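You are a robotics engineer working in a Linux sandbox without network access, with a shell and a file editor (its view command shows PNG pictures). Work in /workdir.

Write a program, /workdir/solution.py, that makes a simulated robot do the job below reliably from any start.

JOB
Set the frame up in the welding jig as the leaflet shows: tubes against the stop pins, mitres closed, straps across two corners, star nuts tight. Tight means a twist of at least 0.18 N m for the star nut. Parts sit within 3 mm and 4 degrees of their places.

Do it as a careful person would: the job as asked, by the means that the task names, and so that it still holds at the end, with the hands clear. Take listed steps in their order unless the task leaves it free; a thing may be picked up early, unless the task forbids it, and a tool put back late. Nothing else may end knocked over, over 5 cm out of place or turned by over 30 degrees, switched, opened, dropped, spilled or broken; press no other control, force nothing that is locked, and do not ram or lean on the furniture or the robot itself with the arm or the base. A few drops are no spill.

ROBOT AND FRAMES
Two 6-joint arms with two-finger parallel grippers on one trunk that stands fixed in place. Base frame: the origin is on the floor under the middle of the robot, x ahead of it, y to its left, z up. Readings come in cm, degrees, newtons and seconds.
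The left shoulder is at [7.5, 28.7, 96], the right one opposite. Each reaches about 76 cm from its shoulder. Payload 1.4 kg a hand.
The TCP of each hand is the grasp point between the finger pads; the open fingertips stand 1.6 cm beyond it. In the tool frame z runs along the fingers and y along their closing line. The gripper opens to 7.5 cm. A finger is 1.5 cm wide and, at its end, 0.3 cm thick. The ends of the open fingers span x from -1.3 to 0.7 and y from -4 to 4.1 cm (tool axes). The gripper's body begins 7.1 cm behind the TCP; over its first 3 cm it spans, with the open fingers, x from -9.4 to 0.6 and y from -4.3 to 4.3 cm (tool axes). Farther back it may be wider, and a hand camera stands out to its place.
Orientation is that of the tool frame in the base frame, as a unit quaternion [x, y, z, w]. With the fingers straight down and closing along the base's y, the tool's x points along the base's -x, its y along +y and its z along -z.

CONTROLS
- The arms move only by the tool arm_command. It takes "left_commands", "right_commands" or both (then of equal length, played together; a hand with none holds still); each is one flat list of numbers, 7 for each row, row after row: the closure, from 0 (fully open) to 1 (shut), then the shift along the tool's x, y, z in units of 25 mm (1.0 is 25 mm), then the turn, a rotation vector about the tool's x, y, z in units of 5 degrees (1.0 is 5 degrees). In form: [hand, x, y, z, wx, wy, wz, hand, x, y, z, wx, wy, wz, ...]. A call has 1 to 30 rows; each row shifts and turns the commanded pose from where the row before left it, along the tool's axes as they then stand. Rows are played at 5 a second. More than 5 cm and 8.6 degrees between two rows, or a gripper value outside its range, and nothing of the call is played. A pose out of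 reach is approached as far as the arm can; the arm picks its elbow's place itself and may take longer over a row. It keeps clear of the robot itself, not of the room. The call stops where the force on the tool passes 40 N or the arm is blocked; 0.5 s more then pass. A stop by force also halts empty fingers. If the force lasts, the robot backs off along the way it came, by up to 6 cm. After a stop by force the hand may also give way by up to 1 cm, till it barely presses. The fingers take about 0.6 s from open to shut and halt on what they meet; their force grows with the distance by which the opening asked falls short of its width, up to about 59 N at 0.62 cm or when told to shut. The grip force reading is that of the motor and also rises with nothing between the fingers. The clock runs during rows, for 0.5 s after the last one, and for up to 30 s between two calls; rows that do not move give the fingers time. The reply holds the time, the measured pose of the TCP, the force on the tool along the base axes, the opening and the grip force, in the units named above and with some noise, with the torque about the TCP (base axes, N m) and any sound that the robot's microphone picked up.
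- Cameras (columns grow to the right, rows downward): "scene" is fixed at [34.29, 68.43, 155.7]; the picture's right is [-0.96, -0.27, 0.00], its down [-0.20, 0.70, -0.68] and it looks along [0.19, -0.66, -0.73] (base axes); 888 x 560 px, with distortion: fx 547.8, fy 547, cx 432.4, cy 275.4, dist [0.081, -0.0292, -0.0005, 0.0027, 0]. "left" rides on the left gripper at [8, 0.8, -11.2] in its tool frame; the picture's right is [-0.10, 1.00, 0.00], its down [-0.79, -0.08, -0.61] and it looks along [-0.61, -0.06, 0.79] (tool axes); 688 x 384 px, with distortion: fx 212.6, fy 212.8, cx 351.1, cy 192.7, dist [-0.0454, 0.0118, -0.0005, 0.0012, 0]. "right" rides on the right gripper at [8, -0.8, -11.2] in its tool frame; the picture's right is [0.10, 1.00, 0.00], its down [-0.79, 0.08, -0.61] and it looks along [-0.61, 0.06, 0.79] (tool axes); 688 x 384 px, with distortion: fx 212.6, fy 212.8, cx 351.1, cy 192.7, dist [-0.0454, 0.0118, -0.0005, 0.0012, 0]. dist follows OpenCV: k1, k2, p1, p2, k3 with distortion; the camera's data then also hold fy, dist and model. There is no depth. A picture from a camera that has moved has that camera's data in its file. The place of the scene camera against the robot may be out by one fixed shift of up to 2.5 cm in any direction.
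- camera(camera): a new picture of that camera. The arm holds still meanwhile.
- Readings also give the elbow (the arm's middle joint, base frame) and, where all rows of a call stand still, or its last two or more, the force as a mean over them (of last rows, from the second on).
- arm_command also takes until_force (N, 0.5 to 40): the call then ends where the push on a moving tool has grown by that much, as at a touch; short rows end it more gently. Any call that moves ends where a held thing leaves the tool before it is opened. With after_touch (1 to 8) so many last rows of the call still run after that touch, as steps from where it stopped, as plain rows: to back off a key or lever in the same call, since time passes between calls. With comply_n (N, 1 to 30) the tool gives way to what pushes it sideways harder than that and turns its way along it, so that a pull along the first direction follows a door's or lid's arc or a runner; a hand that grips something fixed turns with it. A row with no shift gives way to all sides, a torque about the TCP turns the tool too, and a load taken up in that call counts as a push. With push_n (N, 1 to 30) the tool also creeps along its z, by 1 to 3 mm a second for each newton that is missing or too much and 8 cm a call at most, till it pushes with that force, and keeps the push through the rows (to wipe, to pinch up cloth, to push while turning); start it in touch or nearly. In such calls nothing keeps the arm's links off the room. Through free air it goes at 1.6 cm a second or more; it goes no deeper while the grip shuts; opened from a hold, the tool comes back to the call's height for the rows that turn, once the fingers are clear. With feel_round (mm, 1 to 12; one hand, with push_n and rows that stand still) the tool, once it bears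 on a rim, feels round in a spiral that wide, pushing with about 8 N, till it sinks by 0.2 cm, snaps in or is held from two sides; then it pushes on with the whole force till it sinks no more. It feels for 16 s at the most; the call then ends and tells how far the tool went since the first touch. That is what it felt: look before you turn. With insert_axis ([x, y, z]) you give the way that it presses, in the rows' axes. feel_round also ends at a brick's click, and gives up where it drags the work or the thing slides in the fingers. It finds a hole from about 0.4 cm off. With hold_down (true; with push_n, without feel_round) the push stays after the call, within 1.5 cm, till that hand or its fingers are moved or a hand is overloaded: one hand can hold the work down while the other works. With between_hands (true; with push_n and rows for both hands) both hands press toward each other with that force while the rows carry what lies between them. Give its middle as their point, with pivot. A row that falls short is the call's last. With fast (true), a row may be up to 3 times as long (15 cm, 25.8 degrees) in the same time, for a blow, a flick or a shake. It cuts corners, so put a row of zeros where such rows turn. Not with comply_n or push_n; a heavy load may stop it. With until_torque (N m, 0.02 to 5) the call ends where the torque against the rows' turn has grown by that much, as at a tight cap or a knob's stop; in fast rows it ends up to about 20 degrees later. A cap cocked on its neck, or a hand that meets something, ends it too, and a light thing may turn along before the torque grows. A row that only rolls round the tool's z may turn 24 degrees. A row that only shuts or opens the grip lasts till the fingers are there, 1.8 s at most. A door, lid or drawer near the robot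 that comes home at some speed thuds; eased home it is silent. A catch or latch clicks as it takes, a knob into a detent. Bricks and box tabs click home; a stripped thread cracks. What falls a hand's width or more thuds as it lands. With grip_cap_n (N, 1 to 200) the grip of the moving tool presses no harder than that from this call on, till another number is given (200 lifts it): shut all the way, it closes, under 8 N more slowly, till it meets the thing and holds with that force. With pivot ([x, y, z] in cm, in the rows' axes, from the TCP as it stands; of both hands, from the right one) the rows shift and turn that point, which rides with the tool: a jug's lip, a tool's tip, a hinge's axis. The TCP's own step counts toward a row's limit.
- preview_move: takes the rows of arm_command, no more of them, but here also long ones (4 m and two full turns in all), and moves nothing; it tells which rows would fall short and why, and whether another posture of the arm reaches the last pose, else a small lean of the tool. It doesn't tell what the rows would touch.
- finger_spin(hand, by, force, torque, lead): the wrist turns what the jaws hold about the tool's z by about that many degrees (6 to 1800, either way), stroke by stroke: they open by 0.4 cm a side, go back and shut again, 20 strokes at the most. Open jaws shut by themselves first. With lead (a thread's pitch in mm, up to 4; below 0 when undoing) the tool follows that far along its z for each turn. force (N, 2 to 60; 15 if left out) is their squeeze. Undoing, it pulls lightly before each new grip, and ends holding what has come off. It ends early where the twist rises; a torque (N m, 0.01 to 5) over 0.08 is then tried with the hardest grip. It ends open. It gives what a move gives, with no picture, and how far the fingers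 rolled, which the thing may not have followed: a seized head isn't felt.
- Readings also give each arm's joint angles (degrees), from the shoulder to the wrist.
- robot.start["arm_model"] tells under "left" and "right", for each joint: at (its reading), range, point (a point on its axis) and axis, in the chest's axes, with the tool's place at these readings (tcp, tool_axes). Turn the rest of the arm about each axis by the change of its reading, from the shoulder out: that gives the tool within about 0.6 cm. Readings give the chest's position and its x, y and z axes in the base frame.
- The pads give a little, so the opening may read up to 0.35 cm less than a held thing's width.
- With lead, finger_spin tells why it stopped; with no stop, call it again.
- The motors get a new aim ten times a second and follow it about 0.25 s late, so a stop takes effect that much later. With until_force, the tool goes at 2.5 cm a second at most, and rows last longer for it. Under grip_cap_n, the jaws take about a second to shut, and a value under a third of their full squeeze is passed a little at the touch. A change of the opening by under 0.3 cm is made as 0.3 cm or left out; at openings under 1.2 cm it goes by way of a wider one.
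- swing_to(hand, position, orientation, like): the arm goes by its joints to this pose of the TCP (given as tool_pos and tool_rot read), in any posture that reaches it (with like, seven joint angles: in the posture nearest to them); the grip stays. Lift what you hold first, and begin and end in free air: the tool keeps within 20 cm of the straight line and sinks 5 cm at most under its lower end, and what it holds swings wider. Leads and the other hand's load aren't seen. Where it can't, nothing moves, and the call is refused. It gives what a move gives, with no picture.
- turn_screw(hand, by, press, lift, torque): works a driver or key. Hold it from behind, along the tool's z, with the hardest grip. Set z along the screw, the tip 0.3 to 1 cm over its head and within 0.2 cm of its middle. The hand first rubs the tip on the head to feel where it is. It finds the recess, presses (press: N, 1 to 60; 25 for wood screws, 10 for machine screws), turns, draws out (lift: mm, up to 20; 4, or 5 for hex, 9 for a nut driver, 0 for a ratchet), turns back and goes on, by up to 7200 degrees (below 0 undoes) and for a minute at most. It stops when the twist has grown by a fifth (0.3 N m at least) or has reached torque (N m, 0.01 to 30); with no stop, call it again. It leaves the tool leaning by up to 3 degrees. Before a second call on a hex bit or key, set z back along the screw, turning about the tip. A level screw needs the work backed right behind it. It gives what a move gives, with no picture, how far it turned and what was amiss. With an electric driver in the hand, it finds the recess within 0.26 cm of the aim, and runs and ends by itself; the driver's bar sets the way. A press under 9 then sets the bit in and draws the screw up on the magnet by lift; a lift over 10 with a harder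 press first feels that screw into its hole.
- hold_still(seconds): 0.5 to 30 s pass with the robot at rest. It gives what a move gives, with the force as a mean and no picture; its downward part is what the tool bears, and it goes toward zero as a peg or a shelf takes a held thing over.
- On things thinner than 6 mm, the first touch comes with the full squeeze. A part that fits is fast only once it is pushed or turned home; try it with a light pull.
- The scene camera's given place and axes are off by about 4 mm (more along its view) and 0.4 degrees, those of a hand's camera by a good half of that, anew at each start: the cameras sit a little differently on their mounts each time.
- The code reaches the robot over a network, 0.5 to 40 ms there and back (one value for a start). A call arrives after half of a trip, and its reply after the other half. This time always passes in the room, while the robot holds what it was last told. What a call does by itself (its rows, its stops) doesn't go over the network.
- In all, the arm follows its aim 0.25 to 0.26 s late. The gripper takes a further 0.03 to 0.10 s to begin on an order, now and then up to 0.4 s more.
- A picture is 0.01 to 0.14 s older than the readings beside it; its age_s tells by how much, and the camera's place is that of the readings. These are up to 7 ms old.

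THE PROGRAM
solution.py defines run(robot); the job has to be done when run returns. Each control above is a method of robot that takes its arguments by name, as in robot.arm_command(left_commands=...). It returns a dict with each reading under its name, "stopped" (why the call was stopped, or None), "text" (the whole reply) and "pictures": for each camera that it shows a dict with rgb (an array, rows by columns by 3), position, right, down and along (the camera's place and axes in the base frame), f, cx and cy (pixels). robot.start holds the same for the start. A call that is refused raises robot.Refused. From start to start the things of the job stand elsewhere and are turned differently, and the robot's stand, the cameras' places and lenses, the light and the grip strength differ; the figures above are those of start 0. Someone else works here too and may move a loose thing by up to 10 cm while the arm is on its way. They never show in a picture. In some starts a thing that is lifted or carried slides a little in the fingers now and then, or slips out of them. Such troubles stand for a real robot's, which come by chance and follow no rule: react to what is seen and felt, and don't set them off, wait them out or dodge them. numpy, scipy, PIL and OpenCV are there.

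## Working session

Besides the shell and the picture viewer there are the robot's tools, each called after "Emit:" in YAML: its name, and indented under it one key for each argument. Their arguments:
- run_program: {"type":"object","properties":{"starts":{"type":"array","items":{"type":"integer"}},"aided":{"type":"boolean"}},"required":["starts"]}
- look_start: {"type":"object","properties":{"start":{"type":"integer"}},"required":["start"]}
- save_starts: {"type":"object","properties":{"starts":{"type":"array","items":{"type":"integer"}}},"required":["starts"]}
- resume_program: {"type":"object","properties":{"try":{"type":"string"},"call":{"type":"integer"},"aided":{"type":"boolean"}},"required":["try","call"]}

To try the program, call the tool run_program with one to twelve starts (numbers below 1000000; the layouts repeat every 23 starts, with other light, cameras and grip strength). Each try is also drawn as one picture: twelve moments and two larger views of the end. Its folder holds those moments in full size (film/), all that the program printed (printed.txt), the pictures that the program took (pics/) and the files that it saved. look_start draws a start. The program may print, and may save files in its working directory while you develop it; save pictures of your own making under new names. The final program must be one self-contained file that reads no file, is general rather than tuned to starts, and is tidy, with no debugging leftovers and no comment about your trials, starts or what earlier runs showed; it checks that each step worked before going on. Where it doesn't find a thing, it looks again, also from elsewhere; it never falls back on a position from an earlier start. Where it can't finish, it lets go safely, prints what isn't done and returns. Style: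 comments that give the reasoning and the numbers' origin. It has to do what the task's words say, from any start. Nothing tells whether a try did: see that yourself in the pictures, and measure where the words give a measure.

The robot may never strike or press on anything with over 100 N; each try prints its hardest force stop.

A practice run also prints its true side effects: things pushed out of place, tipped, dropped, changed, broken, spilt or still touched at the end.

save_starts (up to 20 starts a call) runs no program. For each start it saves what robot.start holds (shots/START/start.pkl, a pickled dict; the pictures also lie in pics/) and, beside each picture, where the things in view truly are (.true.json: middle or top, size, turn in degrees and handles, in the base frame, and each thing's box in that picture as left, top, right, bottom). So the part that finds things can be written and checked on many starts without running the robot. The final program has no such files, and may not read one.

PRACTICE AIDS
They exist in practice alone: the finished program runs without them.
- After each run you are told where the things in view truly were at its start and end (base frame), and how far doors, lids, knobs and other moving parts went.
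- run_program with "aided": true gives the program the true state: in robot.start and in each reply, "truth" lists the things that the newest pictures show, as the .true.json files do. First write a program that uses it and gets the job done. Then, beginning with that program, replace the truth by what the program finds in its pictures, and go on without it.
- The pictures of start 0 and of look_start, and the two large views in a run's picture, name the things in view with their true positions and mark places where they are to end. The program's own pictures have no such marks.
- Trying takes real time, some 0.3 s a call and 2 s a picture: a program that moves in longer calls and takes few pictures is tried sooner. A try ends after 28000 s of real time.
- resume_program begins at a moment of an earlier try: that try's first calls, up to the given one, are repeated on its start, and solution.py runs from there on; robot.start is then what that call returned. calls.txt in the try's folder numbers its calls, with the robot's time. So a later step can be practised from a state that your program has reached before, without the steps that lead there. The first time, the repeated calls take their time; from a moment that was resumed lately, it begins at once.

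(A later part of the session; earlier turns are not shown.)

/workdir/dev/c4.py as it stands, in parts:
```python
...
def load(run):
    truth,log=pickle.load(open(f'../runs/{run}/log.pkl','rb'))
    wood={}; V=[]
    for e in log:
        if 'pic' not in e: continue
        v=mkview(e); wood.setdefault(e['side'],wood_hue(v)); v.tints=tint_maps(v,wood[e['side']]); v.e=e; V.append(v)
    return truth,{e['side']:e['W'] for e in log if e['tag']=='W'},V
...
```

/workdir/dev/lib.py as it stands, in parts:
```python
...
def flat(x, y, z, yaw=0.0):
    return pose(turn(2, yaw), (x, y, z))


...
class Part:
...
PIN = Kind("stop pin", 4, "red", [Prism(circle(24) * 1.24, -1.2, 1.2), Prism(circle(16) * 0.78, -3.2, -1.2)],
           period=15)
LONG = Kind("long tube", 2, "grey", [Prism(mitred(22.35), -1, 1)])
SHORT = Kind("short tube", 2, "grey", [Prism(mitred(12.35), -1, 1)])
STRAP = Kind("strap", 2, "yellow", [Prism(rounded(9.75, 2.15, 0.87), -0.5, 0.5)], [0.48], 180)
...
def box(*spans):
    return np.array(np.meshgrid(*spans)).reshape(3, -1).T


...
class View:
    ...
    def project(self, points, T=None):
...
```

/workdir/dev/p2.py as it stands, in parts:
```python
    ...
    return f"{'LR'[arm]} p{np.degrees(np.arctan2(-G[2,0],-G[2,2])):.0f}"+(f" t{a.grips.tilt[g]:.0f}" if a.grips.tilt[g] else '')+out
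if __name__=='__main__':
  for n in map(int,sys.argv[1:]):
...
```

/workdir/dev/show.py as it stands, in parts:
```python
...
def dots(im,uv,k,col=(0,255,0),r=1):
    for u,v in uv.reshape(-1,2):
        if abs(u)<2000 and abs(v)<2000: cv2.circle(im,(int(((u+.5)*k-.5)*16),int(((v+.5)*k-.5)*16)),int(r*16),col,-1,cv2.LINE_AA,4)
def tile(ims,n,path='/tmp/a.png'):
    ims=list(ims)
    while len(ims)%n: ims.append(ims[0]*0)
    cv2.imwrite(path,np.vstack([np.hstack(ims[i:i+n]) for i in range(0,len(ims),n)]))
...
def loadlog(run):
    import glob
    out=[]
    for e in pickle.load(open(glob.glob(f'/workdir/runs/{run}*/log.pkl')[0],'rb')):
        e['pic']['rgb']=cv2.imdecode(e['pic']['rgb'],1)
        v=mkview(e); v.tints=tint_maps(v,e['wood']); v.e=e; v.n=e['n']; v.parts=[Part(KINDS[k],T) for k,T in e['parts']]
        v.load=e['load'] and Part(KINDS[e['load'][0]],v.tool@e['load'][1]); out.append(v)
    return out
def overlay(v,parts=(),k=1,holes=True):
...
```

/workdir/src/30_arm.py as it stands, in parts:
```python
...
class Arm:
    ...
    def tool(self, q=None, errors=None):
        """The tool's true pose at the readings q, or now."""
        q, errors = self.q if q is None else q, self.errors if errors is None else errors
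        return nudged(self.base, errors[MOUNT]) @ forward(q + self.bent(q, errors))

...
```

```bash
cd /workdir && cat runs/024_start11/printed.txt | cut -c1-190 | head -220
```

```text
missing []
LEG 1.18 1 L stop pin p25 t0 [  7.48 -31.21   3.76] lean24 j11 r2.2 [ 2.5 12.5  3.8] lean25 j52 r2.2
   sight stop pin [ 0.05 -0.02 -0.01 -0.01 -0.12  0.  ] -0.25 0.73 51
   at grip [ 0.02 -0.09  0.16 -0.22 -0.08 -0.06]
   gripped [ 0.1  -0.08  0.08 -0.32 -0.22 -0.01] 2.4 51.7
   inspect [-0.14  0.   -0.02 -0.03 -0.25  0.02] 0.56 40 2.4
   inspect [-0.14 -0.   -0.02  0.04 -0.18 -0.02] 0.45 40 2.4
   [66] above tip [-0.06 -0.01  2.38] rot [ 0.01  0.06 -0.05] F [ 0.   0.3 -2.8] M [-0.01 -0.03  0.02] open 2.4 
   [67] peck tip [0.16 0.03 1.44] rot [-0.08 -0.2   0.12] F [-0.4  0.4 -1.5] M [-0.03  0.01 -0.01] open 2.4 
   [68] seat tip [ 0.22 -0.07  0.07] rot [-0.02 -0.34  0.06] F [ 0.6  1.  -0.7] M [ 0.02  0.02 -0.02] open 2.4 
   sight stop pin [ 0.05  0.   -0.01 -0.   -0.13  0.  ] -0.01 0.77 51
   truth [([59.4, 9.4, 76.2], 171.0, 0), ([62.9, 0.2, 76.2], -164.0, 0), ([43.5, 38.0, 76.8], -75.0, 0), ([58.2, -7.8, 76.2], -78.0, 0)]
LEG 1.18 1 L stop pin p25 t0 [ 18.39 -16.09   3.33] lean25 j10 r2.2 [-2.5 12.5  3.8] lean25 j40 r1.4
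   sight stop pin [ 0.18 -0.19 -0.01 -0.06 -0.03 -0.  ] -0.23 0.68 66
   at grip [-0.09  0.05  0.13 -0.09 -0.06  0.14]
   gripped [-0.01  0.02  0.12 -0.16 -0.24  0.14] 2.4 52.1
   inspect [-0.08 -0.   -0.02  0.02 -0.21 -0.01] 0.62 39 2.4
   inspect [-0.07  0.   -0.01 -0.05 -0.16  0.03] 0.56 40 2.4
   [85] above tip [ 0.02 -0.06  2.37] rot [-0.09  0.06  0.07] F [ 1.2 -0.2 -0.8] M [-0.03  0.02  0.04] open 2.4 
   [86] peck tip [ 0.19 -0.03  1.17] rot [-0.06 -0.16 -0.03] F [-1.6 -0.2 -2.1] M [0.01 0.   0.  ] open 2.4 
   [87] seat tip [ 0.24 -0.09  0.01] rot [ 0.01 -0.45 -0.16] F [-0.5 -0.4  0.3] M [-0.01 -0.04  0.03] open 2.4 
   sight stop pin [ 0.06 -0.04 -0.01 -0.   -0.11 -0.  ] -0.01 0.82 51
   truth [([38.5, 38.0, 76.8], -159.0, 0), ([62.9, 0.2, 76.2], -164.0, 0), ([43.5, 38.0, 76.8], -75.0, 0), ([58.2, -7.8, 76.2], -78.0, 0)]
LEG 1.49 1 L stop pin p40 t0 [ 21.85 -25.36   3.31] lean40 j8 r2.2 [-7.5  7.5  3.8] lean40 j10 r2.2
   sight stop pin [ 0.21 -0.12 -0.    0.    0.1   0.  ] -0.05 0.6 69
   at grip [-0.08  0.11  0.11  0.01  0.2  -0.05]
   gripped [-0.1   0.02  0.13 -0.06  0.18 -0.04] 2.4 52.1
   inspect [-0.02 -0.01  0.    0.08 -0.2  -0.07] 0.63 46 2.4
   inspect [ 0.01 -0.01  0.    0.04 -0.12 -0.03] 0.55 46 2.4
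   [110] above tip [-0.03 -0.01  2.41] rot [ 0.18 -0.13 -0.01] F [-1.2 -0.6 -1.5] M [ 0.   -0.05  0.01] open 2.4 
   [111] peck tip [0.24 0.07 1.28] rot [ 0.26 -0.29  0.13] F [-1.4  1.2 -1.9] M [ 0.   -0.02 -0.02] open 2.4 
   [112] seat tip [ 0.32  0.21 -0.02] rot [ 0.39 -0.67  0.29] F [-6.4 -0.6 11.6] M [-0.14  0.29  0.  ] open 2.4 
   sight stop pin [ 0.15  0.04 -0.    0.02  0.02 -0.  ] -0.0 0.58 51
   truth [([38.5, 38.0, 76.8], -159.0, 0), ([33.5, 33.0, 76.8], -118.0, 0), ([43.5, 38.0, 76.8], -75.0, 0), ([58.2, -7.8, 76.2], -78.0, 0)]
LEG 1.27 1 R stop pin p30 t0 [ 17.1  -33.3    3.54] lean30 j11 r2.2 [-7.5 -7.5  3.8] lean30 j10 r2.2
   sight stop pin [ 0.04 -0.24 -0.02  0.15 -0.03  0.  ] -0.14 0.61 67
   at grip [-0.05 -0.07 -0.04 -0.06  0.09 -0.17]
   gripped [-0.05 -0.06 -0.06 -0.06  0.09 -0.16] 2.4 52.1
   inspect [-0.11  0.   -0.01 -0.01 -0.16  0.01] 0.64 41 2.4
   inspect [-0.1  -0.01 -0.01 -0.   -0.25  0.  ] 0.59 41 2.4
   [133] above tip [-0.08 -0.21  2.38] rot [-0.46  0.19  0.19] F [-1.5 -4.2 -0.7] M [ 0.02  0.   -0.04] open 2.4 
   [134] peck tip [0.27 0.42 2.15] rot [ 0.73 -0.73  0.21] F [-0.3 -0.6  0.8] M [ 0.    0.01 -0.03] open 2.4 
   [141] above tip [ 0.08 -0.06  2.38] rot [ 0.01  0.06 -0.05] F [-0.7 -0.9 -2.1] M [ 0.   -0.01  0.  ] open 2.4 
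   [142] peck tip [0.37 0.33 2.15] rot [ 0.78 -0.53 -0.19] F [-1.9 -1.7 -0.8] M [ 0.01  0.02 -0.04] open 2.4 
   [145] above tip [-0.02  0.07  2.31] rot [ 0.09 -0.13  0.02] F [ 1.4  1.6 -0.9] M [-0.03  0.01  0.03] open 2.4 
   [146] peck tip [-0.11  0.08  1.68] rot [ 0.34 -0.14  0.11] F [-0.8  0.3 -1.4] M [-0.03 -0.01  0.03] open 2.4 
   [150] above tip [ 0.16 -0.05  2.34] rot [ 0.1   0.02 -0.09] F [ 0.5  1.7 -2.4] M [ 0.    0.02 -0.01] open 2.4 
   [151] peck tip [0.32 0.33 2.15] rot [ 0.8  -0.43 -0.05] F [-2.7 -2.3 -0.1] M [ 0.   -0.03 -0.02] open 2.4 
   [158] above tip [0.07 0.09 2.11] rot [ 0.09 -0.05  0.05] F [1.3 4.  0.6] M [-0.05  0.01  0.  ] open 2.4 
   [159] peck tip [0.1  0.09 2.09] rot [ 0.03 -0.12  0.02] F [-0.5 -2.4  1.4] M [-0.01  0.01 -0.02] open 2.4 
   [165] above tip [-0.07  0.14  2.31] rot [ 0.02  0.07 -0.09] F [-0.3  0.1 -1.5] M [ 0.   -0.01  0.02] open 2.4 
   [166] peck tip [0.19 0.66 2.14] rot [ 1.15 -0.79 -0.09] F [-1.  -0.9  0.4] M [0.02 0.02 0.  ] open 2.4 
   [170] above tip [-0.15 -0.06  2.52] rot [ 0.21 -0.09 -0.17] F [ 0.3  1.  -1.4] M [0.   0.02 0.  ] open 2.4 
   [171] peck tip [-0.08  0.15  2.03] rot [ 0.31 -0.33  0.05] F [-0.6 -0.7 -1.4] M [0.01 0.02 0.  ] open 2.4 
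   [177] above tip [-0.12 -0.02  2.27] rot [ 0.01 -0.    0.09] F [ 1.3  3.9 -2. ] M [-0.02  0.02  0.03] open 2.4 
   [178] peck tip [0.01 0.04 1.97] rot [ 0.34 -0.12  0.1 ] F [-0.4 -1.   0.2] M [-0.03  0.03 -0.02] open 2.4 
   [180] above tip [ 0.04 -0.13  2.4 ] rot [-0.08 -0.07 -0.12] F [-0.3  1.5 -1.5] M [-0.04  0.04 -0.02] open 2.4 
   [181] peck tip [0.23 0.31 2.15] rot [ 0.87 -0.46  0.22] F [-1.6 -2.8 -0.6] M [ 0.02  0.03 -0.03] open 2.4 
   [184] above tip [0.08 0.01 2.32] rot [ 0.16 -0.09  0.  ] F [ 1.3  3.  -1. ] M [0.03 0.04 0.01] open 2.4 
   [185] peck tip [ 0.07 -0.06  1.32] rot [ 0.08  0.11 -0.11] F [ 0.   0.4 -0.8] M [0.   0.03 0.01] open 2.4 
   [186] seat tip [ 0.09 -0.09  0.16] rot [ 0.18 -0.01 -0.13] F [-2.  -3.1 -1.9] M [0.01 0.01 0.  ] open 2.4 
   sight stop pin [ 0.04  0.01 -0.    0.03 -0.11  0.  ] -0.0 0.76 52
   truth [([38.5, 38.0, 76.8], -159.0, 0), ([33.5, 33.0, 76.8], -118.0, 0), ([43.5, 38.0, 76.8], -75.0, 0), ([33.5, 18.0, 76.8], -108.0, 0)]
LEG 1.85 1 L short tube p0 t0 [-5.44 23.09  1.03] lean0 j39 r2.2 [ 0.   10.25  3.6 ] lean0 j43 r0.2
   sight short tube [-0.01  0.05  0.01  0.03  0.01 -0.08] 0.02 0.93 54
   at grip [ 0.12  0.02 -0.06  0.02 -0.21 -0.07]
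   gripped [ 0.13 -0.07 -0.04 -0.11 -0.21 -0.26] 1.98 52.2
   inspect [ 0.01  0.01 -0.01  0.02  0.03  0.19] 0.91 24 1.98
   inspect [ 0.03  0.01 -0.02  0.02 -0.09  0.26] 0.82 25 1.98
   [203] low tip [-0.08 -0.42  0.49] rot [-0.   -0.28  0.01] F [ 1.1  0.3 -1.1] M [-0.01  0.02  0.04] open 1.98 
   [204] seat tip [ 0.09 -0.3   0.06] rot [-0.03 -0.16 -0.15] F [-0.1 -0.2 -1.2] M [0.01 0.06 0.02] open 1.98 
   slide [ 0.11 -0.33  0.07 -0.06 -0.2  -0.19] [ 0.1  -0.37  0.01 -0.01 -0.02 -0.72] 0.84 25
   [206] slid tip [ 0.05 -0.24  0.02] rot [-0.11  0.08 -0.36] F [-3.2 -1.1 -0.8] M [ 0.01 -0.07 -0.02] open 1.98 
   [207] slid tip [ 0.09 -0.16  0.04] rot [-0.2  -0.06 -0.18] F [-1.  -0.4 -0.9] M [ 0.03 -0.04 -0.03] open 1.98 
   [208] slid tip [ 0.09 -0.15  0.04] rot [-0.2  -0.06 -0.17] F [ 0.3 -0.6 -0.3] M [ 0.02 -0.01  0.  ] open 1.98 
   [209] slid tip [ 0.14 -0.1   0.05] rot [-0.18 -0.25 -0.09] F [1.  0.1 0.2] M [0.02 0.02 0.04] open 1.98 
   slide [ 0.07 -0.13  0.01 -0.21 -0.1  -0.09] [ 0.06 -0.14  0.01 -0.01 -0.02 -0.32] 0.86 26
   [211] slid tip [ 0.03 -0.09  0.01] rot [-0.02  0.   -0.24] F [ 1.3  0.4 -0.8] M [-0.01  0.04  0.01] open 1.98 
   [212] slid tip [ 0.05 -0.13  0.  ] rot [ 0.08  0.01 -0.15] F [ 0.3  0.5 -0.3] M [-0.04  0.07 -0.01] open 1.98 
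   [213] slid tip [ 0.03 -0.11  0.02] rot [-0.03  0.03 -0.04] F [ 1.3 -0.1 -1.1] M [-0.02  0.04  0.04] open 1.98 
   [214] slid tip [ 0.07 -0.17 -0.01] rot [-0.01 -0.03 -0.02] F [ 1.4 -0.7 -0.4] M [0.   0.06 0.01] open 1.98 
   slide [ 0.08 -0.12 -0.01  0.02 -0.04  0.05] [ 0.07 -0.12  0.   -0.    0.01  0.03] 0.83 26
   [216] slid tip [ 0.01 -0.06 -0.01] rot [-0.02  0.13  0.05] F [-1.1  0.6  0. ] M [0.   0.05 0.01] open 1.98 
   slide [ 0.05 -0.08  0.01 -0.06  0.08  0.06] [ 0.05 -0.07  0.   -0.01  0.01  0.09] 0.83 26
   sight short tube [ 0.04 -0.08  0.01 -0.   -0.03  0.46] 0.01 0.74 52
   truth [([59.6, 54.1, 75.0], 155.0, 0), ([45.4, 52.0, 75.0], -92.0, 0), ([30.9, 61.6, 75.0], 170.0, 0), ([41.1, 35.7, 77.6], -179.0, 0)]
LEG 1.0 1 L long tube p0 t0 [ 4.41 26.44  1.05] lean0 j27 r2.2 [-5.25  0.    3.6 ] lean0 j20 r1.0
   sight long tube [ 0.12 -0.13  0.01 -0.02 -0.01 -0.31] 0.05 0.91 94
   at grip [-0.09  0.11  0.06  0.08  0.09  0.07]
   gripped [-0.08  0.13  0.06  0.1   0.07  0.08] 1.98 51.9
   inspect [-0.07 -0.   -0.01 -0.01  0.17  0.04] 0.74 33 1.98
   inspect [-0.06 -0.01 -0.02 -0.01  0.25  0.06] 0.69 33 1.98
   [232] low tip [ 0.11 -0.47  0.53] rot [0.3  0.14 0.15] F [ 0.4 -0.4 -3.2] M [-0.12 -0.03 -0.01] open 1.98 
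   [233] seat tip [ 0.26 -0.6   0.08] rot [-0.16 -0.31  0.09] F [-0.4 -0.6 -0.8] M [-0.01  0.    0.02] open 1.98 
   slide [ 0.19 -0.6   0.07 -0.12 -0.23 -0.04] [ 0.2  -0.58  0.01 -0.08 -0.01 -0.11] 0.69 33
   [235] slid tip [ 0.16 -0.37  0.  ] rot [-0.04 -0.17 -0.61] F [ 0.5 -1.2 -2.2] M [-0.05  0.03 -0.01] open 1.98 
   [236] slid tip [ 0.2  -0.16  0.03] rot [-0.07 -0.37 -0.3 ] F [ 0.5  0.  -2.7] M [-0.01 -0.01  0.05] open 1.98 
   [237] slid tip [ 0.13 -0.08  0.04] rot [-0.14 -0.17  0.  ] F [-1.2 -0.3 -3.1] M [-0.15 -0.05  0.05] open 1.98 
   [238] slid tip [ 0.14 -0.07  0.03] rot [-0.14 -0.23 -0.18] F [-1.2  0.  -1.3] M [ 0.06 -0.07  0.02] open 1.98 
   slide [ 0.17 -0.1   0.03 -0.23 -0.27 -0.18] [ 0.17 -0.09  0.01 -0.09 -0.01 -0.21] 0.7 33
   [240] slid tip [ 0.18 -0.05  0.01] rot [-0.05 -0.53 -0.22] F [-0.7 -0.6 -1.8] M [-0.09  0.   -0.02] open 1.98 
   [241] slid tip [ 0.2  -0.08  0.03] rot [-0.11 -0.25 -0.13] F [ 0.6 -0.1 -2.2] M [-0.13  0.03  0.05] open 1.98 
   [242] slid tip [ 0.2  -0.11  0.01] rot [-0.01 -0.23 -0.36] F [-1.6  0.1 -1.5] M [-0.02 -0.03  0.02] open 1.98 
   [243] slid tip [ 0.18 -0.05  0.01] rot [-0.05 -0.19 -0.23] F [-0.8  0.7 -0.9] M [-0.01  0.03  0.  ] open 1.98 
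   slide [ 0.17 -0.02  0.01 -0.05 -0.18 -0.13] [ 0.17 -0.02  0.01 -0.09 -0.01 -0.16] 0.68 32
   [245] slid tip [ 0.16 -0.03  0.  ] rot [-0.06  0.01 -0.08] F [-0.6  0.5 -3.1] M [-0.14 -0.01  0.01] open 1.98 
   [246] slid tip [ 0.13 -0.01  0.01] rot [-0.05  0.01  0.04] F [-0.5 -0.4 -1.7] M [-0.1  -0.01  0.01] open 1.98 
   [247] slid tip [0.17 0.03 0.03] rot [-0.09 -0.09 -0.07] F [-0.5 -0.3 -2.2] M [-0.06 -0.05  0.01] open 1.98 
   [248] slid tip [ 0.17 -0.02  0.02] rot [-0.08 -0.09 -0.17] F [-0.5  0.1 -2.1] M [-0.07  0.    0.  ] open 1.98 
   slide [ 0.15 -0.02  0.02 -0.1  -0.08 -0.15] [ 0.15 -0.02  0.01 -0.09 -0.01 -0.16] 0.67 32
   [250] slid tip [0.07 0.03 0.01] rot [-0.04 -0.25  0.05] F [-0.1  0.6 -1.7] M [-0.14  0.01  0.02] open 1.98 
   [251] slid tip [0.02 0.   0.03] rot [ 0.01  0.02 -0.03] F [-0.4  0.6 -2.7] M [-0.09 -0.02  0.01] open 1.98 
   slide [ 0.02 -0.02  0.03 -0.04  0.02 -0.01] [ 0.03 -0.02  0.01 -0.09 -0.01 -0.02] 0.63 32
   sight long tube [ 0.03 -0.    0.01  0.06 -0.02  0.22] 0.02 0.87 90
   truth [([59.6, 54.1, 75.0], 155.0, 0), ([35.8, 25.5, 77.6], -90.0, 0), ([30.9, 61.6, 75.0], 170.0, 0), ([41.1, 35.7, 77.6], -179.0, 0)]
LEG 1.27 1 L long tube p30 t0 [18.59 28.61  1.02] lean30 j9 r2.2 [5.25 0.   3.6 ] lean30 j21 r2.2
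   sight long tube [ 0.03 -0.1   0.01  0.    0.03 -0.22] 0.04 0.89 94
   at grip [-0.06  0.06 -0.25 -0.07  0.04  0.06]
   gripped [-0.11  0.07 -0.23 -0.15  0.05  0.  ] 1.98 51.9
   inspect [-0.01  0.01  0.01 -0.03  0.13 -0.07] 0.81 43 1.98
   inspect [ 0.01 -0.02 -0.    0.06  0.2   0.14] 0.75 42 1.98
   [272] low tip [ 0.2  -0.19  0.43] rot [ 0.2  -0.05 -0.09] F [-1.5 -0.2 -3.8] M [ 0.12 -0.02 -0.04] open 1.98 
   [273] seat tip [ 0.37 -0.27  0.08] rot [ 0.05 -0.34  0.14] F [ 0.3  1.7 -0.9] M [ 0.17  0.07 -0.04] open 1.98 
   slide [ 0.29 -0.25  0.02  0.07 -0.17  0.18] [ 0.3  -0.26  0.    0.11 -0.    0.23] 0.84 43
   [275] slid tip [ 0.2  -0.15 -0.02] rot [ 0.11 -0.26 -0.06] F [-0.2 -0.6 -1.7] M [ 0.14  0.02 -0.06] open 1.98 
   [276] slid tip [ 0.22 -0.2   0.01] rot [ 0.01 -0.4  -0.24] F [-0.3  0.8 -3. ] M [ 0.13  0.   -0.01] open 1.98 
   [277] slid tip [ 0.3  -0.28  0.03] rot [ 0.05 -0.36  0.04] F [ 1.  -0.5 -1.5] M [0.15 0.02 0.  ] open 1.98 
   [278] slid tip [ 0.22 -0.2   0.04] rot [ 0.   -0.32 -0.08] F [ 1.  -0.2 -2.4] M [ 0.12  0.02 -0.03] open 1.98 
   slide [ 0.24 -0.22  0.06 -0.   -0.38 -0.11] [ 0.24 -0.27  0.01  0.01 -0.01 -0.09] 0.83 43
   [280] slid tip [ 0.24 -0.28  0.  ] rot [-0.08 -0.11 -0.23] F [1.3 1.1 0.1] M [0.23 0.05 0.02] open 1.98 
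   [281] slid tip [ 0.21 -0.27 -0.03] rot [ 0.03 -0.22 -0.25] F [-1.5  0.6  0.1] M [0.27 0.01 0.03] open 1.98 
   [282] slid tip [ 0.23 -0.21 -0.  ] rot [-0.06 -0.31 -0.22] F [-0.2 -1.1  0.5] M [ 0.24  0.08 -0.01] open 1.98 
   [283] slid tip [ 0.19 -0.39 -0.04] rot [ 0.04 -0.21 -0.44] F [-1.8  0.4 -0.8] M [ 0.17  0.   -0.03] open 1.98 
   slide [ 0.18 -0.38 -0.06  0.04 -0.17 -0.42] [ 0.19 -0.32  0.    0.05 -0.   -0.33] 0.85 42
   [285] slid tip [ 0.23 -0.2   0.01] rot [-0.03 -0.08 -0.11] F [0.7 0.4 0.8] M [ 0.3   0.03 -0.01] open 1.98 
   [286] slid tip [ 0.19 -0.24 -0.  ] rot [ 0.02 -0.39 -0.17] F [-0.6  0.  -0.9] M [0.18 0.02 0.02] open 1.98 
   [287] slid tip [ 0.32 -0.13  0.07] rot [ 0.03 -0.68 -0.11] F [ 1.5  0.4 -2.7] M [ 0.15  0.05 -0.04] open 1.98 
   [288] slid tip [ 0.31 -0.32  0.07] rot [ 0.04 -0.63 -0.3 ] F [ 1.4  1.2 -0.9] M [ 0.12  0.04 -0.04] open 1.98 
   slide [ 0.28 -0.29  0.03  0.08 -0.57 -0.28] [ 0.26 -0.31  0.01  0.05 -0.02 -0.35] 0.84 43
   [290] slid tip [ 0.18 -0.23 -0.04] rot [ 0.08 -0.16 -0.23] F [ 0.  -0.3 -1.3] M [ 0.1   0.03 -0.01] open 1.98 
   [291] slid tip [ 0.25 -0.22 -0.03] rot [ 0.06 -0.35 -0.3 ] F [ 1.7 -0.4 -0.4] M [ 0.13  0.06 -0.05] open 1.98 
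   [292] slid tip [ 0.14 -0.27 -0.02] rot [ 0.07 -0.36 -0.44] F [-0.9  1.  -0.5] M [0.13 0.06 0.  ] open 1.98 
   [293] slid tip [ 0.13 -0.15 -0.03] rot [ 0.05 -0.25 -0.16] F [-1.1  0.  -1.2] M [ 0.18 -0.02  0.03] open 1.98 
   slide [ 0.14 -0.21  0.03 -0.04 -0.28 -0.18] [ 0.13 -0.22  0.01  0.01 -0.02 -0.21] 0.84 43
   [295] slid tip [ 0.18 -0.17  0.02] rot [-0.07 -0.2  -0.27] F [0.7 0.4 0.2] M [ 0.22  0.03 -0.01] open 1.98 
   [296] slid tip [ 0.19 -0.2   0.03] rot [-0.08 -0.12 -0.04] F [ 0.2 -0.2 -2.1] M [ 0.2  -0.01  0.01] open 1.98 
   [297] slid tip [ 0.17 -0.28  0.  ] rot [-0.02 -0.28 -0.18] F [-0.8 -0.1 -0.9] M [ 0.13 -0.02 -0.02] open 1.98 
   [298] slid tip [ 0.14 -0.19  0.07] rot [-0.07 -0.22 -0.11] F [ 0.9  0.6 -2.1] M [0.15 0.02 0.01] open 1.98 
   slide [ 0.15 -0.2   0.07 -0.06 -0.26 -0.15] [ 0.13 -0.27  0.02 -0.08 -0.02 -0.29] 0.79 42
   [300] slid tip [ 0.14 -0.29 -0.01] rot [-0.08 -0.08 -0.16] F [ 0.3 -0.1 -0.6] M [ 0.16  0.01 -0.03] open 1.98 
   [301] slid tip [ 0.12 -0.28 -0.01] rot [-0.07 -0.09 -0.21] F [-0.2  0.3 -2.7] M [ 0.13 -0.01  0.01] open 1.98 
   [302] slid tip [ 0.12 -0.34 -0.01] rot [-0.07 -0.08 -0.23] F [ 0.4 -0.3 -1.2] M [ 0.17  0.02 -0.02] open 1.98 
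   [303] slid tip [ 0.11 -0.39 -0.  ] rot [-0.06 -0.08 -0.3 ] F [-0.5 -0.5 -1.5] M [ 0.24 -0.05  0.  ] open 1.98 
   sight long tube [ 0.22  0.17  0.02 -0.1   0.03  0.11] 0.03 0.92 94
   truth [([46.5, 25.4, 77.6], 90.0, 0), ([35.8, 25.5, 77.6], -90.0, 0), ([30.9, 61.6, 75.0], 170.0, 0), ([41.1, 35.7, 77.6], -179.0, 0)]
LEG 1.62 1 L short tube p0 t0 [-10.03  36.15   1.  ] lean0 j3 r2.2 [  0.   -10.25   3.6 ] lean0 j41 r1.0
   sight short tube [ 0.11 -0.07  0.    0.02  0.04 -0.09] 0.02 0.92 54
   at grip [-0.16 -0.01 -0.04 -0.22  0.1   0.07]
   gripped [-0.1   0.07 -0.03 -0.08 -0.1   0.11] 1.98 51.9
   inspect [-0.03 -0.   -0.01  0.   -0.02  0.18] 0.6 25 1.98
   inspect [-0.03 -0.01 -0.01 -0.02  0.04  0.06] 0.66 25 1.98
   [323] low tip [-0.02 -0.26  0.42] rot [ 0.31  0.15 -0.17] F [ 0.9  0.5 -0.3] M [-0.02  0.05  0.01] open 1.98 
   [324] seat tip [ 0.1  -0.31  0.02] rot [ 0.   -0.09  0.  ] F [ 1.7 -0.6  0.5] M [ 0.    0.11 -0.05] open 1.98 
   slide [ 0.09 -0.29  0.02  0.04 -0.08 -0.01] [ 0.15 -0.29  0.01 -0.   -0.05 -0.06] 0.65 26
   [326] slid tip [ 0.07 -0.25  0.01] rot [ 0.06 -0.17 -0.18] F [ 1.6 -1.1  2.8] M [-0.02  0.23  0.02] open 1.98 
   [327] slid tip [ 0.05 -0.19 -0.01] rot [-0.34 -0.07 -0.22] F [1.5 1.1 0.5] M [0.06 0.09 0.03] open 1.98 
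   [328] slid tip [ 0.03 -0.21  0.02] rot [-0.23 -0.12 -0.02] F [ 1.2 -0.3  0.1] M [0.01 0.07 0.01] open 1.98 
   [329] slid tip [ 0.06 -0.15 -0.02] rot [-0.32 -0.04  0.06] F [0.1 0.1 0.7] M [0.   0.1  0.04] open 1.98 
   slide [ 0.08 -0.16 -0.02 -0.34 -0.08  0.03] [-0.16 -0.09  0.01 -0.01 -0.15  0.72] 0.52 27
   [331] slid tip [-0.13 -0.02  0.03] rot [ 0.06 -0.03 -0.25] F [-2.1  0.4 -0.4] M [-0.01  0.04  0.  ] open 1.98 
   [332] slid tip [-0.01  0.    0.02] rot [ 0.03 -0.09 -0.05] F [-0.7 -0.1 -1.9] M [ 0.01  0.01 -0.01] open 1.98 
   slide [-0.02 -0.02  0.02 -0.01 -0.08 -0.01] [-0.06 -0.01  0.   -0.   -0.09  0.22] 0.59 28
   sight short tube [-0.05 -0.11  0.01 -0.02 -0.14 -0.8 ] 0.02 0.79 54
   truth [([46.5, 25.4, 77.6], 90.0, 0), ([35.8, 25.5, 77.6], -90.0, 0), ([41.2, 15.1, 77.6], -1.0, 0), ([41.1, 35.7, 77.6], -179.0, 0)]
LEG 1.15 1 L strap p0 t0 [-10.96 -17.31   0.49] lean0 j16 r1.0 [-2.5  7.5  5.1] lean0 j49 r0.6
   sight strap [ 0.1   0.16 -0.   -0.01  0.01  0.25] -0.0 0.84 56
   at grip [-0.08  0.01  0.07  0.25  0.01  0.12]
   gripped [-0.03 -0.01  0.07  0.05 -0.03  0.11] 2.16 52.1
   inspect [ 0.01  0.02 -0.02  0.03 -0.39  0.14] 0.5 42 2.16
Traceback (most recent call last):
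  File "solution.py", line 1472, in run
    b.take(a,leg[0],leg[2]); goal,op=b.bring(a,leg[3],leg[2],aside*last)
                                     ~~~~~~~^^^^^^^^^^^^^^^^^^^^^^^^^^^^
  File "solution.py", line 1335, in bring
    self.travel(arm, arm.joints(arm.holding(goal, HOVER * UP + aside)))
    ~~~~~~~~~~~^^^^^^^^^^^^^^^^^^^^^^^^^^^^^^^^^^^^^^^^^^^^^^^^^^^^^^^^
  File "solution.py", line 1185, in travel
    arm.sweep(start, end, q, opening=opening)
    ~~~~~~~~~^^^^^^^^^^^^^^^^^^^^^^^^^^^^^^^^
  File "solution.py", line 920, in sweep
    self.follow(np.stack([np.interp(at, rows, joint) for joint in path.T], -1), opening)
    ~~~~~~~~~~~^^^^^^^^^^^^^^^^^^^^^^^^^^^^^^^^^^^^^^^^^^^^^^^^^^^^^^^^^^^^^^^^^^^^^^^^^
  File "solution.py", line 1424, in _spy_follow
    q0=self.q; r=_follow(self,path,*a,**k); miss=self.q-path[-1]
                 ~~~~~~~^^^^^^^^^^^^^^^^^^
  File "solution.py", line 904, in follow
    self.send(np.clip([*aims, aims[-1], path[-1]], JOINT_LOW + 0.3, JOINT_HIGH - 0.3), openings)
    ~~~~~~~~~^^^^^^^^^^^^^^^^^^^^^^^^^^^^^^^^^^^^^^^^^^^^^^^^^^^^^^^^^^^^^^^^^^^^^^^^^^^^^^^^^^^
  File "solution.py", line 889, in send
    raise Trouble(f"the {self.side} arm was stopped: {reply['stopped']}")
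<run_path>.Trouble: the left arm was stopped: stopped in row 5 (left hand): the force on the tool passed its limit at 46 N (the readings are from after the stop); the commanded pose is now t
```

View /workdir/runs/024_start11/film.png

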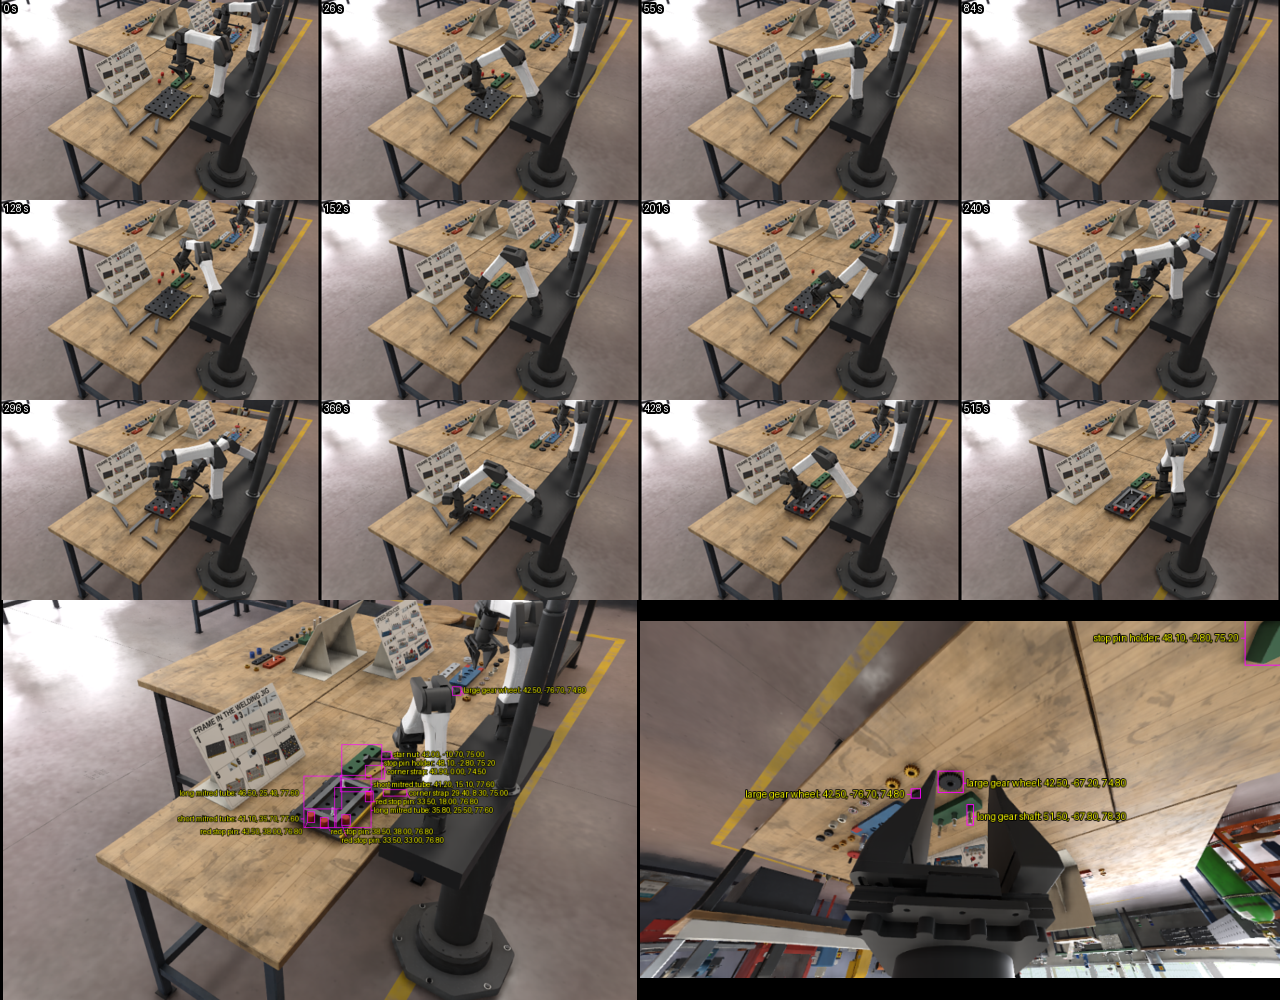

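```bash
cd /workdir/dev && tail -12 ../runs/024_start11/calls.txt | cut -c1-250; ls ../runs/024_start11/film; cat > s1.py <<'E'
from show import *
V=loadlog('024'); print([v.n for v in V])
def crop(v,parts,c,r,k=6,holes=False):
    im=overlay(v,parts,k,holes); u,w=(v.project(np.array(c,float))*k).astype(int); r=r*k
    im=cv2.copyMakeBorder(im,r,r,r,r,cv2.BORDER_CONSTANT); im=im[max(w,0):max(w,0)+2*r,max(u,0):max(u,0)+2*r].copy(); im=cv2.resize(im,(2*r,2*r))
    cv2.putText(im,str(v.n),(5,20),0,.6,(0,255,0),2); return im
if __name__=='__main__':
    ims=[]
    for v in V:
        if v.n in (72,91,116,190):
            p=v.parts[-1]; ims.append(crop(v,[p],p.place,36))
        if v.load and v.load.kind is PIN and len(ims)<9: ims.append(crop(v,[v.load],v.load.place,36))
    tile(ims[:12],4)
E
python3 s1.py
```

```text
334 497.9 s arm_command
335 498.8 s arm_command
336 500.5 s arm_command
337 500.5 s camera
338 507.2 s arm_command
339 509.3 s arm_command
340 509.3 s camera
341 511.1 s arm_command
342 512.0 s arm_command
343 513.7 s arm_command
344 513.7 s camera
345 515.1 s arm_command
00_0s.png
01_26s.png
02_55s.png
03_84s.png
04_128s.png
05_152s.png
06_201s.png
07_240s.png
08_296s.png
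09_366s.png
10_428s.png
11_515s.png
[13, 15, 17, 19, 22, 24, 26, 28, 32, 34, 37, 39, 41, 44, 46, 49, 52, 59, 61, 72, 74, 81, 83, 91, 93, 99, 102, 116, 119, 123, 125, 190, 194, 198, 201, 205, 210, 215, 217, 221, 223, 228, 230, 234, 239, 244, 249, 252, 256, 259, 266, 268, 274, 279, 284, 289, 294, 299, 307, 310, 318, 321, 325, 330, 333, 337, 340, 344]
```

View /tmp/a.png

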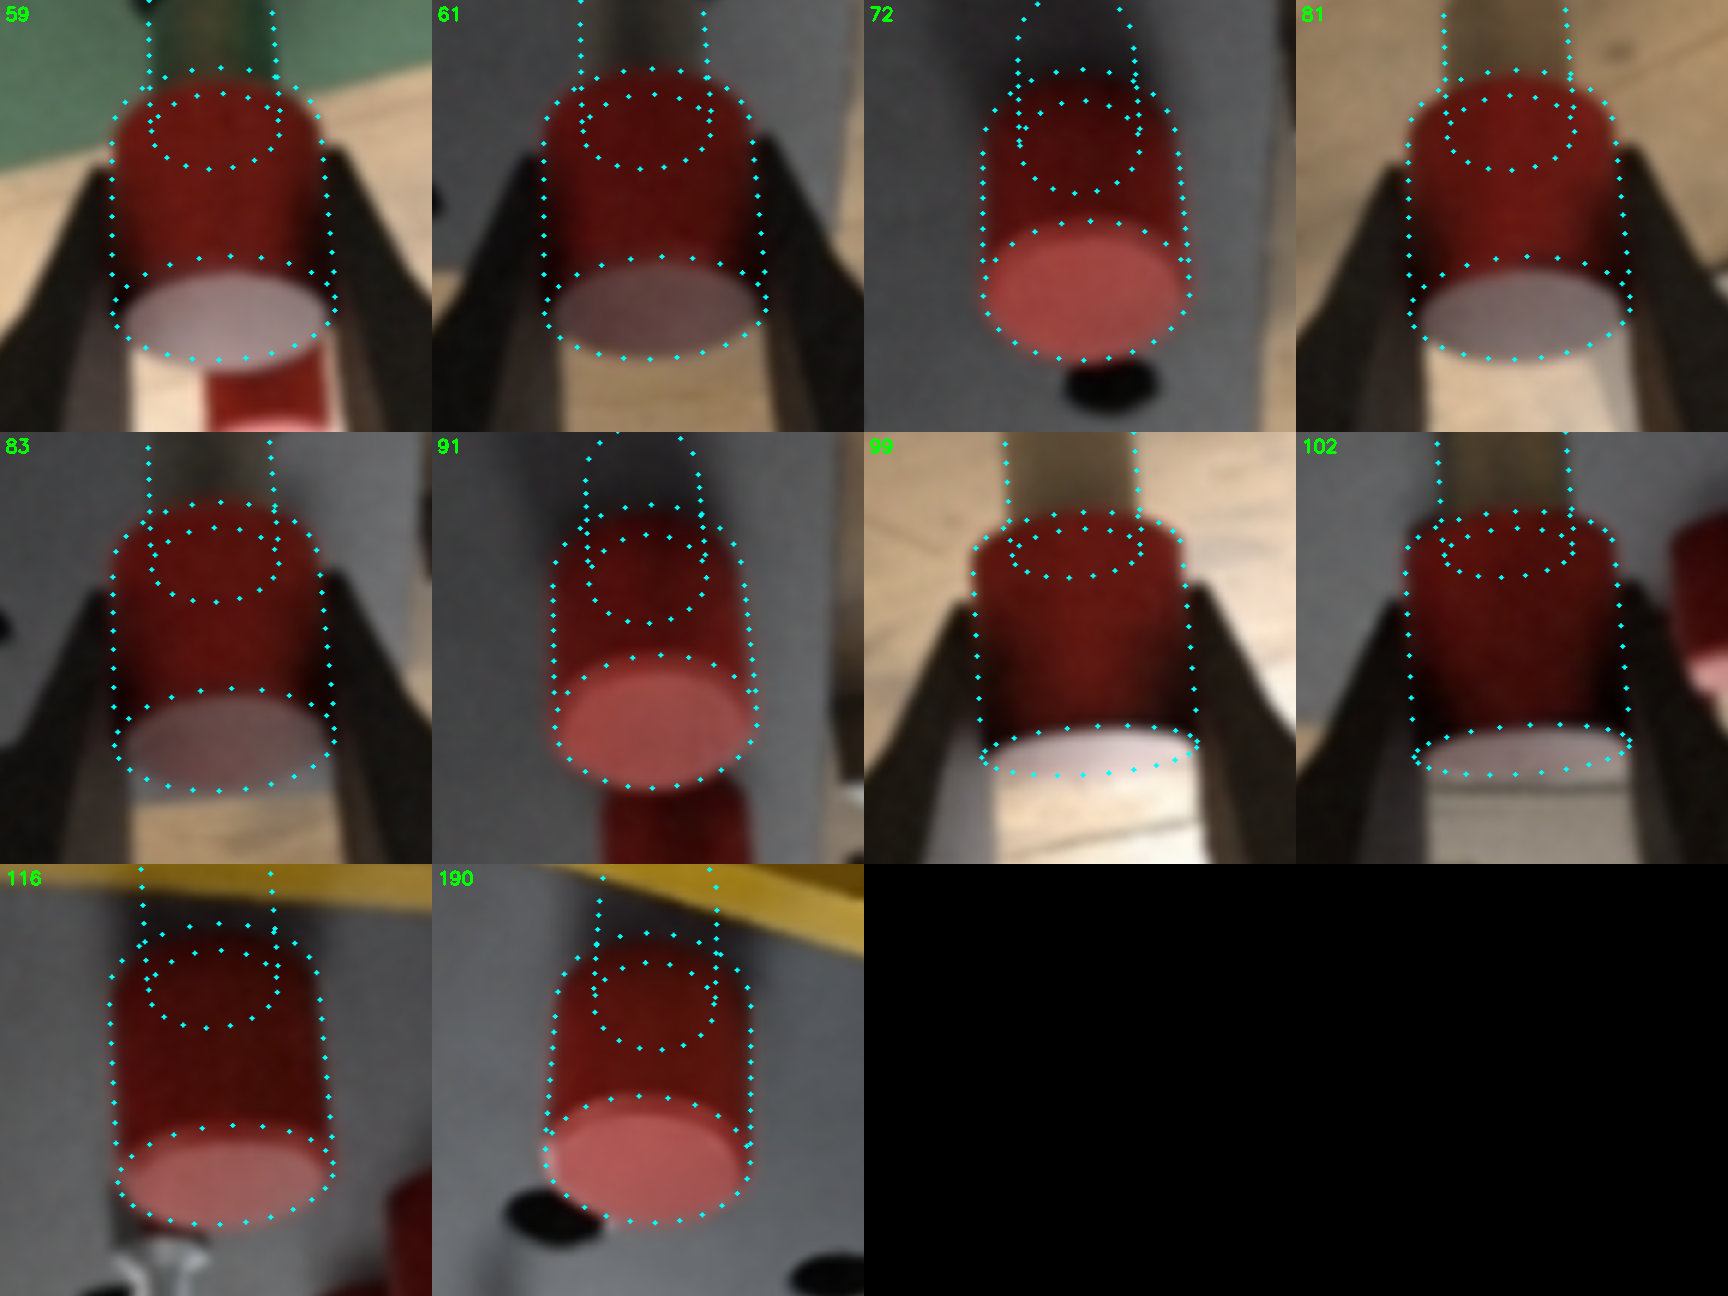

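```bash
cd /workdir/dev && cat > s2.py <<'E'
from s1 import *
D={v.n:v for v in V}
ims=[]
for n in (299,307,333,344):
    v=D[n]; parts=[p for p in v.parts if p.kind in (LONG,SHORT,STRAP)]+([v.load] if v.load else [])
    if n==307: parts[-1]=Part(LONG,flat(5.47,0.17,3.62,-89.9))
    ims.append(overlay(v,parts,1.4))
tile(ims,2)
E
python3 s2.py
```

```text
[13, 15, 17, 19, 22, 24, 26, 28, 32, 34, 37, 39, 41, 44, 46, 49, 52, 59, 61, 72, 74, 81, 83, 91, 93, 99, 102, 116, 119, 123, 125, 190, 194, 198, 201, 205, 210, 215, 217, 221, 223, 228, 230, 234, 239, 244, 249, 252, 256, 259, 266, 268, 274, 279, 284, 289, 294, 299, 307, 310, 318, 321, 325, 330, 333, 337, 340, 344]
```

View /tmp/a.png

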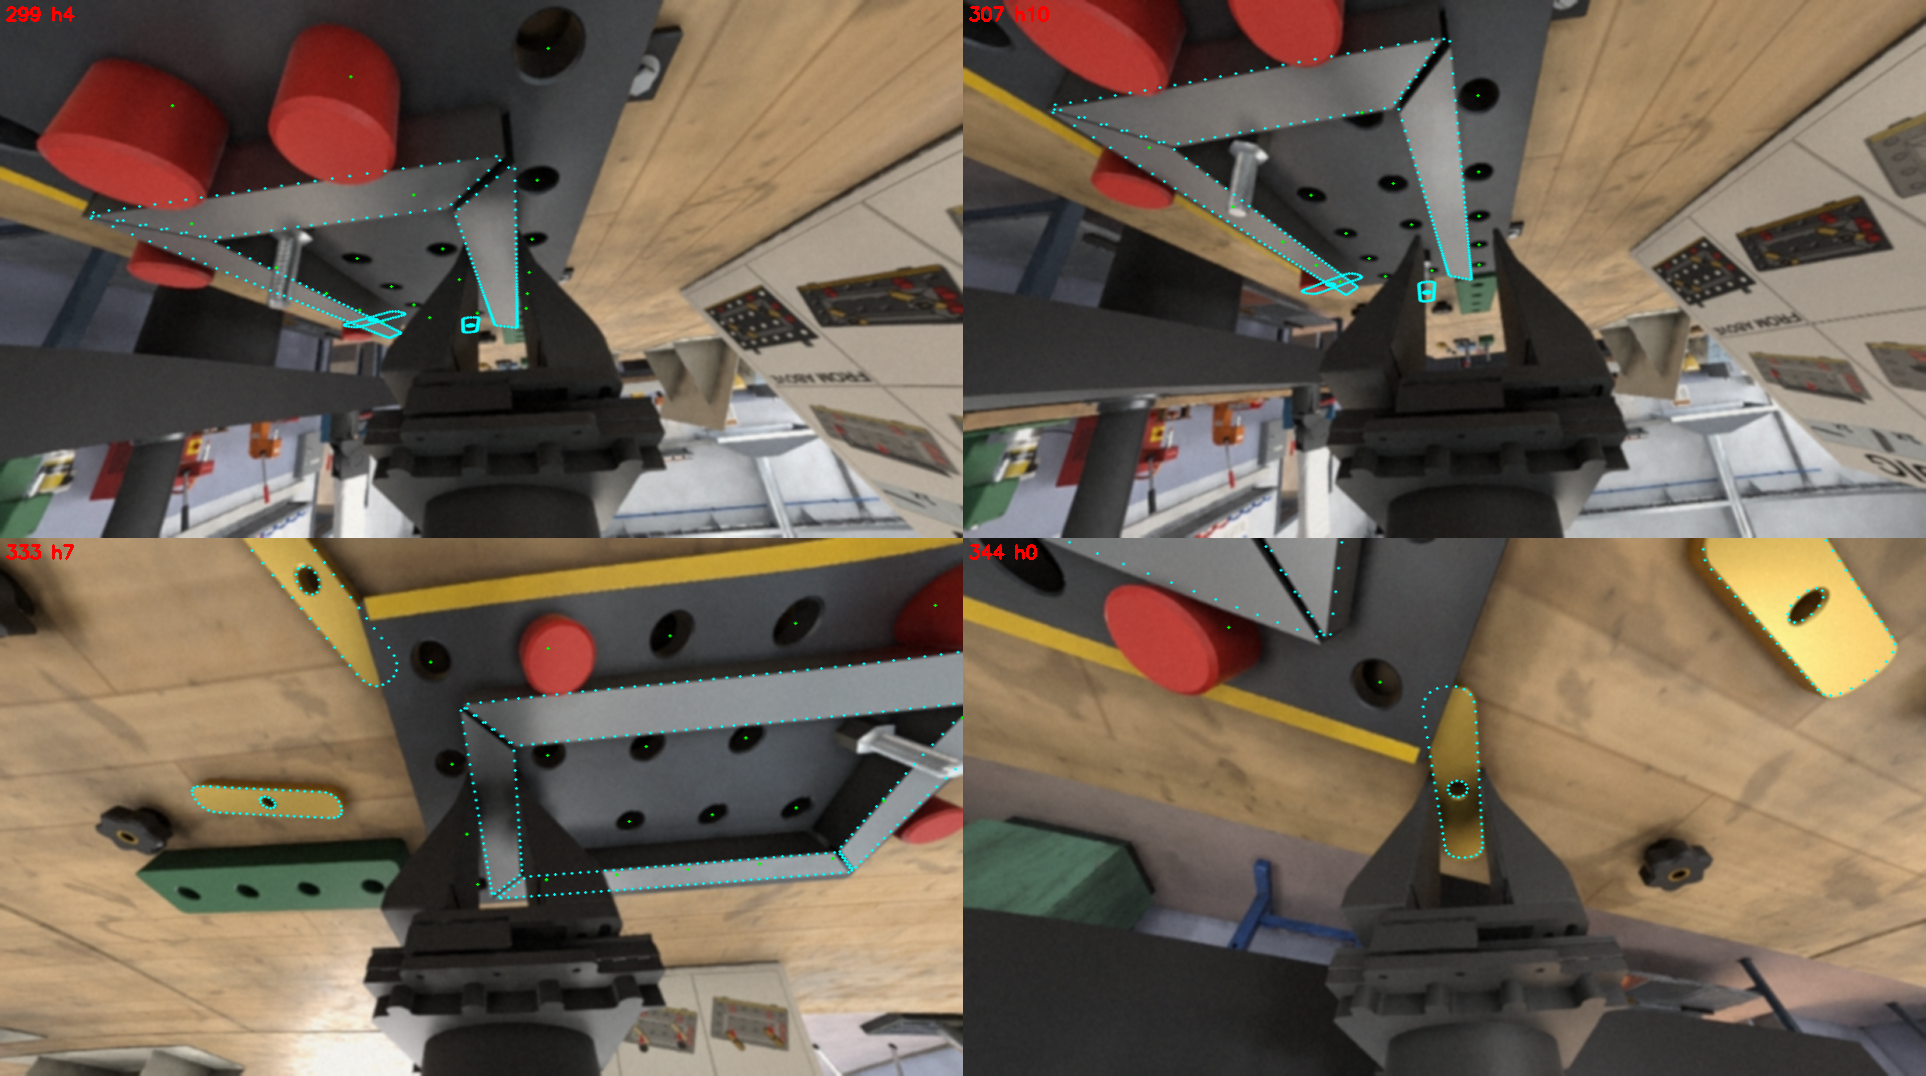

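View /workdir/runs/024_start11/film/11_515s.png

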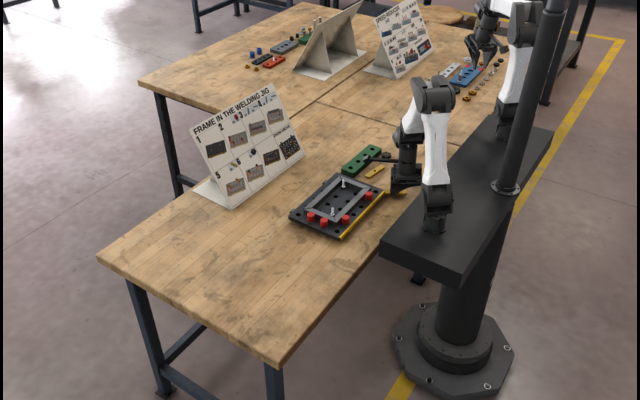

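```bash
cd /workdir/dev && cat > s3.py <<'E'
from s1 import *
D={v.n:v for v in V}
for n in (337,340,344):
    v=D[n]; print(n,v.tool[:3,3]+(41,25.5,74),v.e['q'],v.tool[:3,0],[t['centre'] for t in v.e['truth'] if 'strap' in t['name']])
# slab box overlay
def edges(x0,x1,y0,y1,z0,z1):
    c=box((x0,x1),(y0,y1),(z0,z1)); out=[]
    for a in c:
        for b in c:
            if (a!=b).sum()==1: out.append(np.linspace(a,b,60))
    return np.vstack(out)-(41,25.5,74)
ims=[]
for n in (299,307,340,344):
    v=D[n]; im=overlay(v,[],1.4); P=edges(-10,16,-45,45,80,86); P=P[((P-v.T[:3,3])@v.T[:3,2])>3]; dots(im,v.project(P),1.4,(0,0,255),1.5); ims.append(im)
tile(ims,2)
E
python3 s3.py
```

```text
[13, 15, 17, 19, 22, 24, 26, 28, 32, 34, 37, 39, 41, 44, 46, 49, 52, 59, 61, 72, 74, 81, 83, 91, 93, 99, 102, 116, 119, 123, 125, 190, 194, 198, 201, 205, 210, 215, 217, 221, 223, 228, 230, 234, 239, 244, 249, 252, 256, 259, 266, 268, 274, 279, 284, 289, 294, 299, 307, 310, 318, 321, 325, 330, 333, 337, 340, 344]
337 [39.14 15.24 82.3 ] [-21.39  34.39  96.09  47.1    1.3  -21.7 ] [-1.    0.01 -0.  ] [[30.0, 8.2, 74.5], [40.9, 0.0, 74.5]]
340 [30.11  8.32 79.13] [-50.58  21.97 124.2   31.32   1.59 102.4 ] [ 0.89  0.45 -0.  ] [[30.0, 8.2, 74.5], [40.9, 0.0, 74.5]]
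344 [29.52  8.54 76.37] [-50.06  26.43 125.41  27.29   3.48 103.1 ] [ 0.9   0.44 -0.04] [[29.4, 8.4, 74.9], [40.9, 0.0, 74.5]]
```

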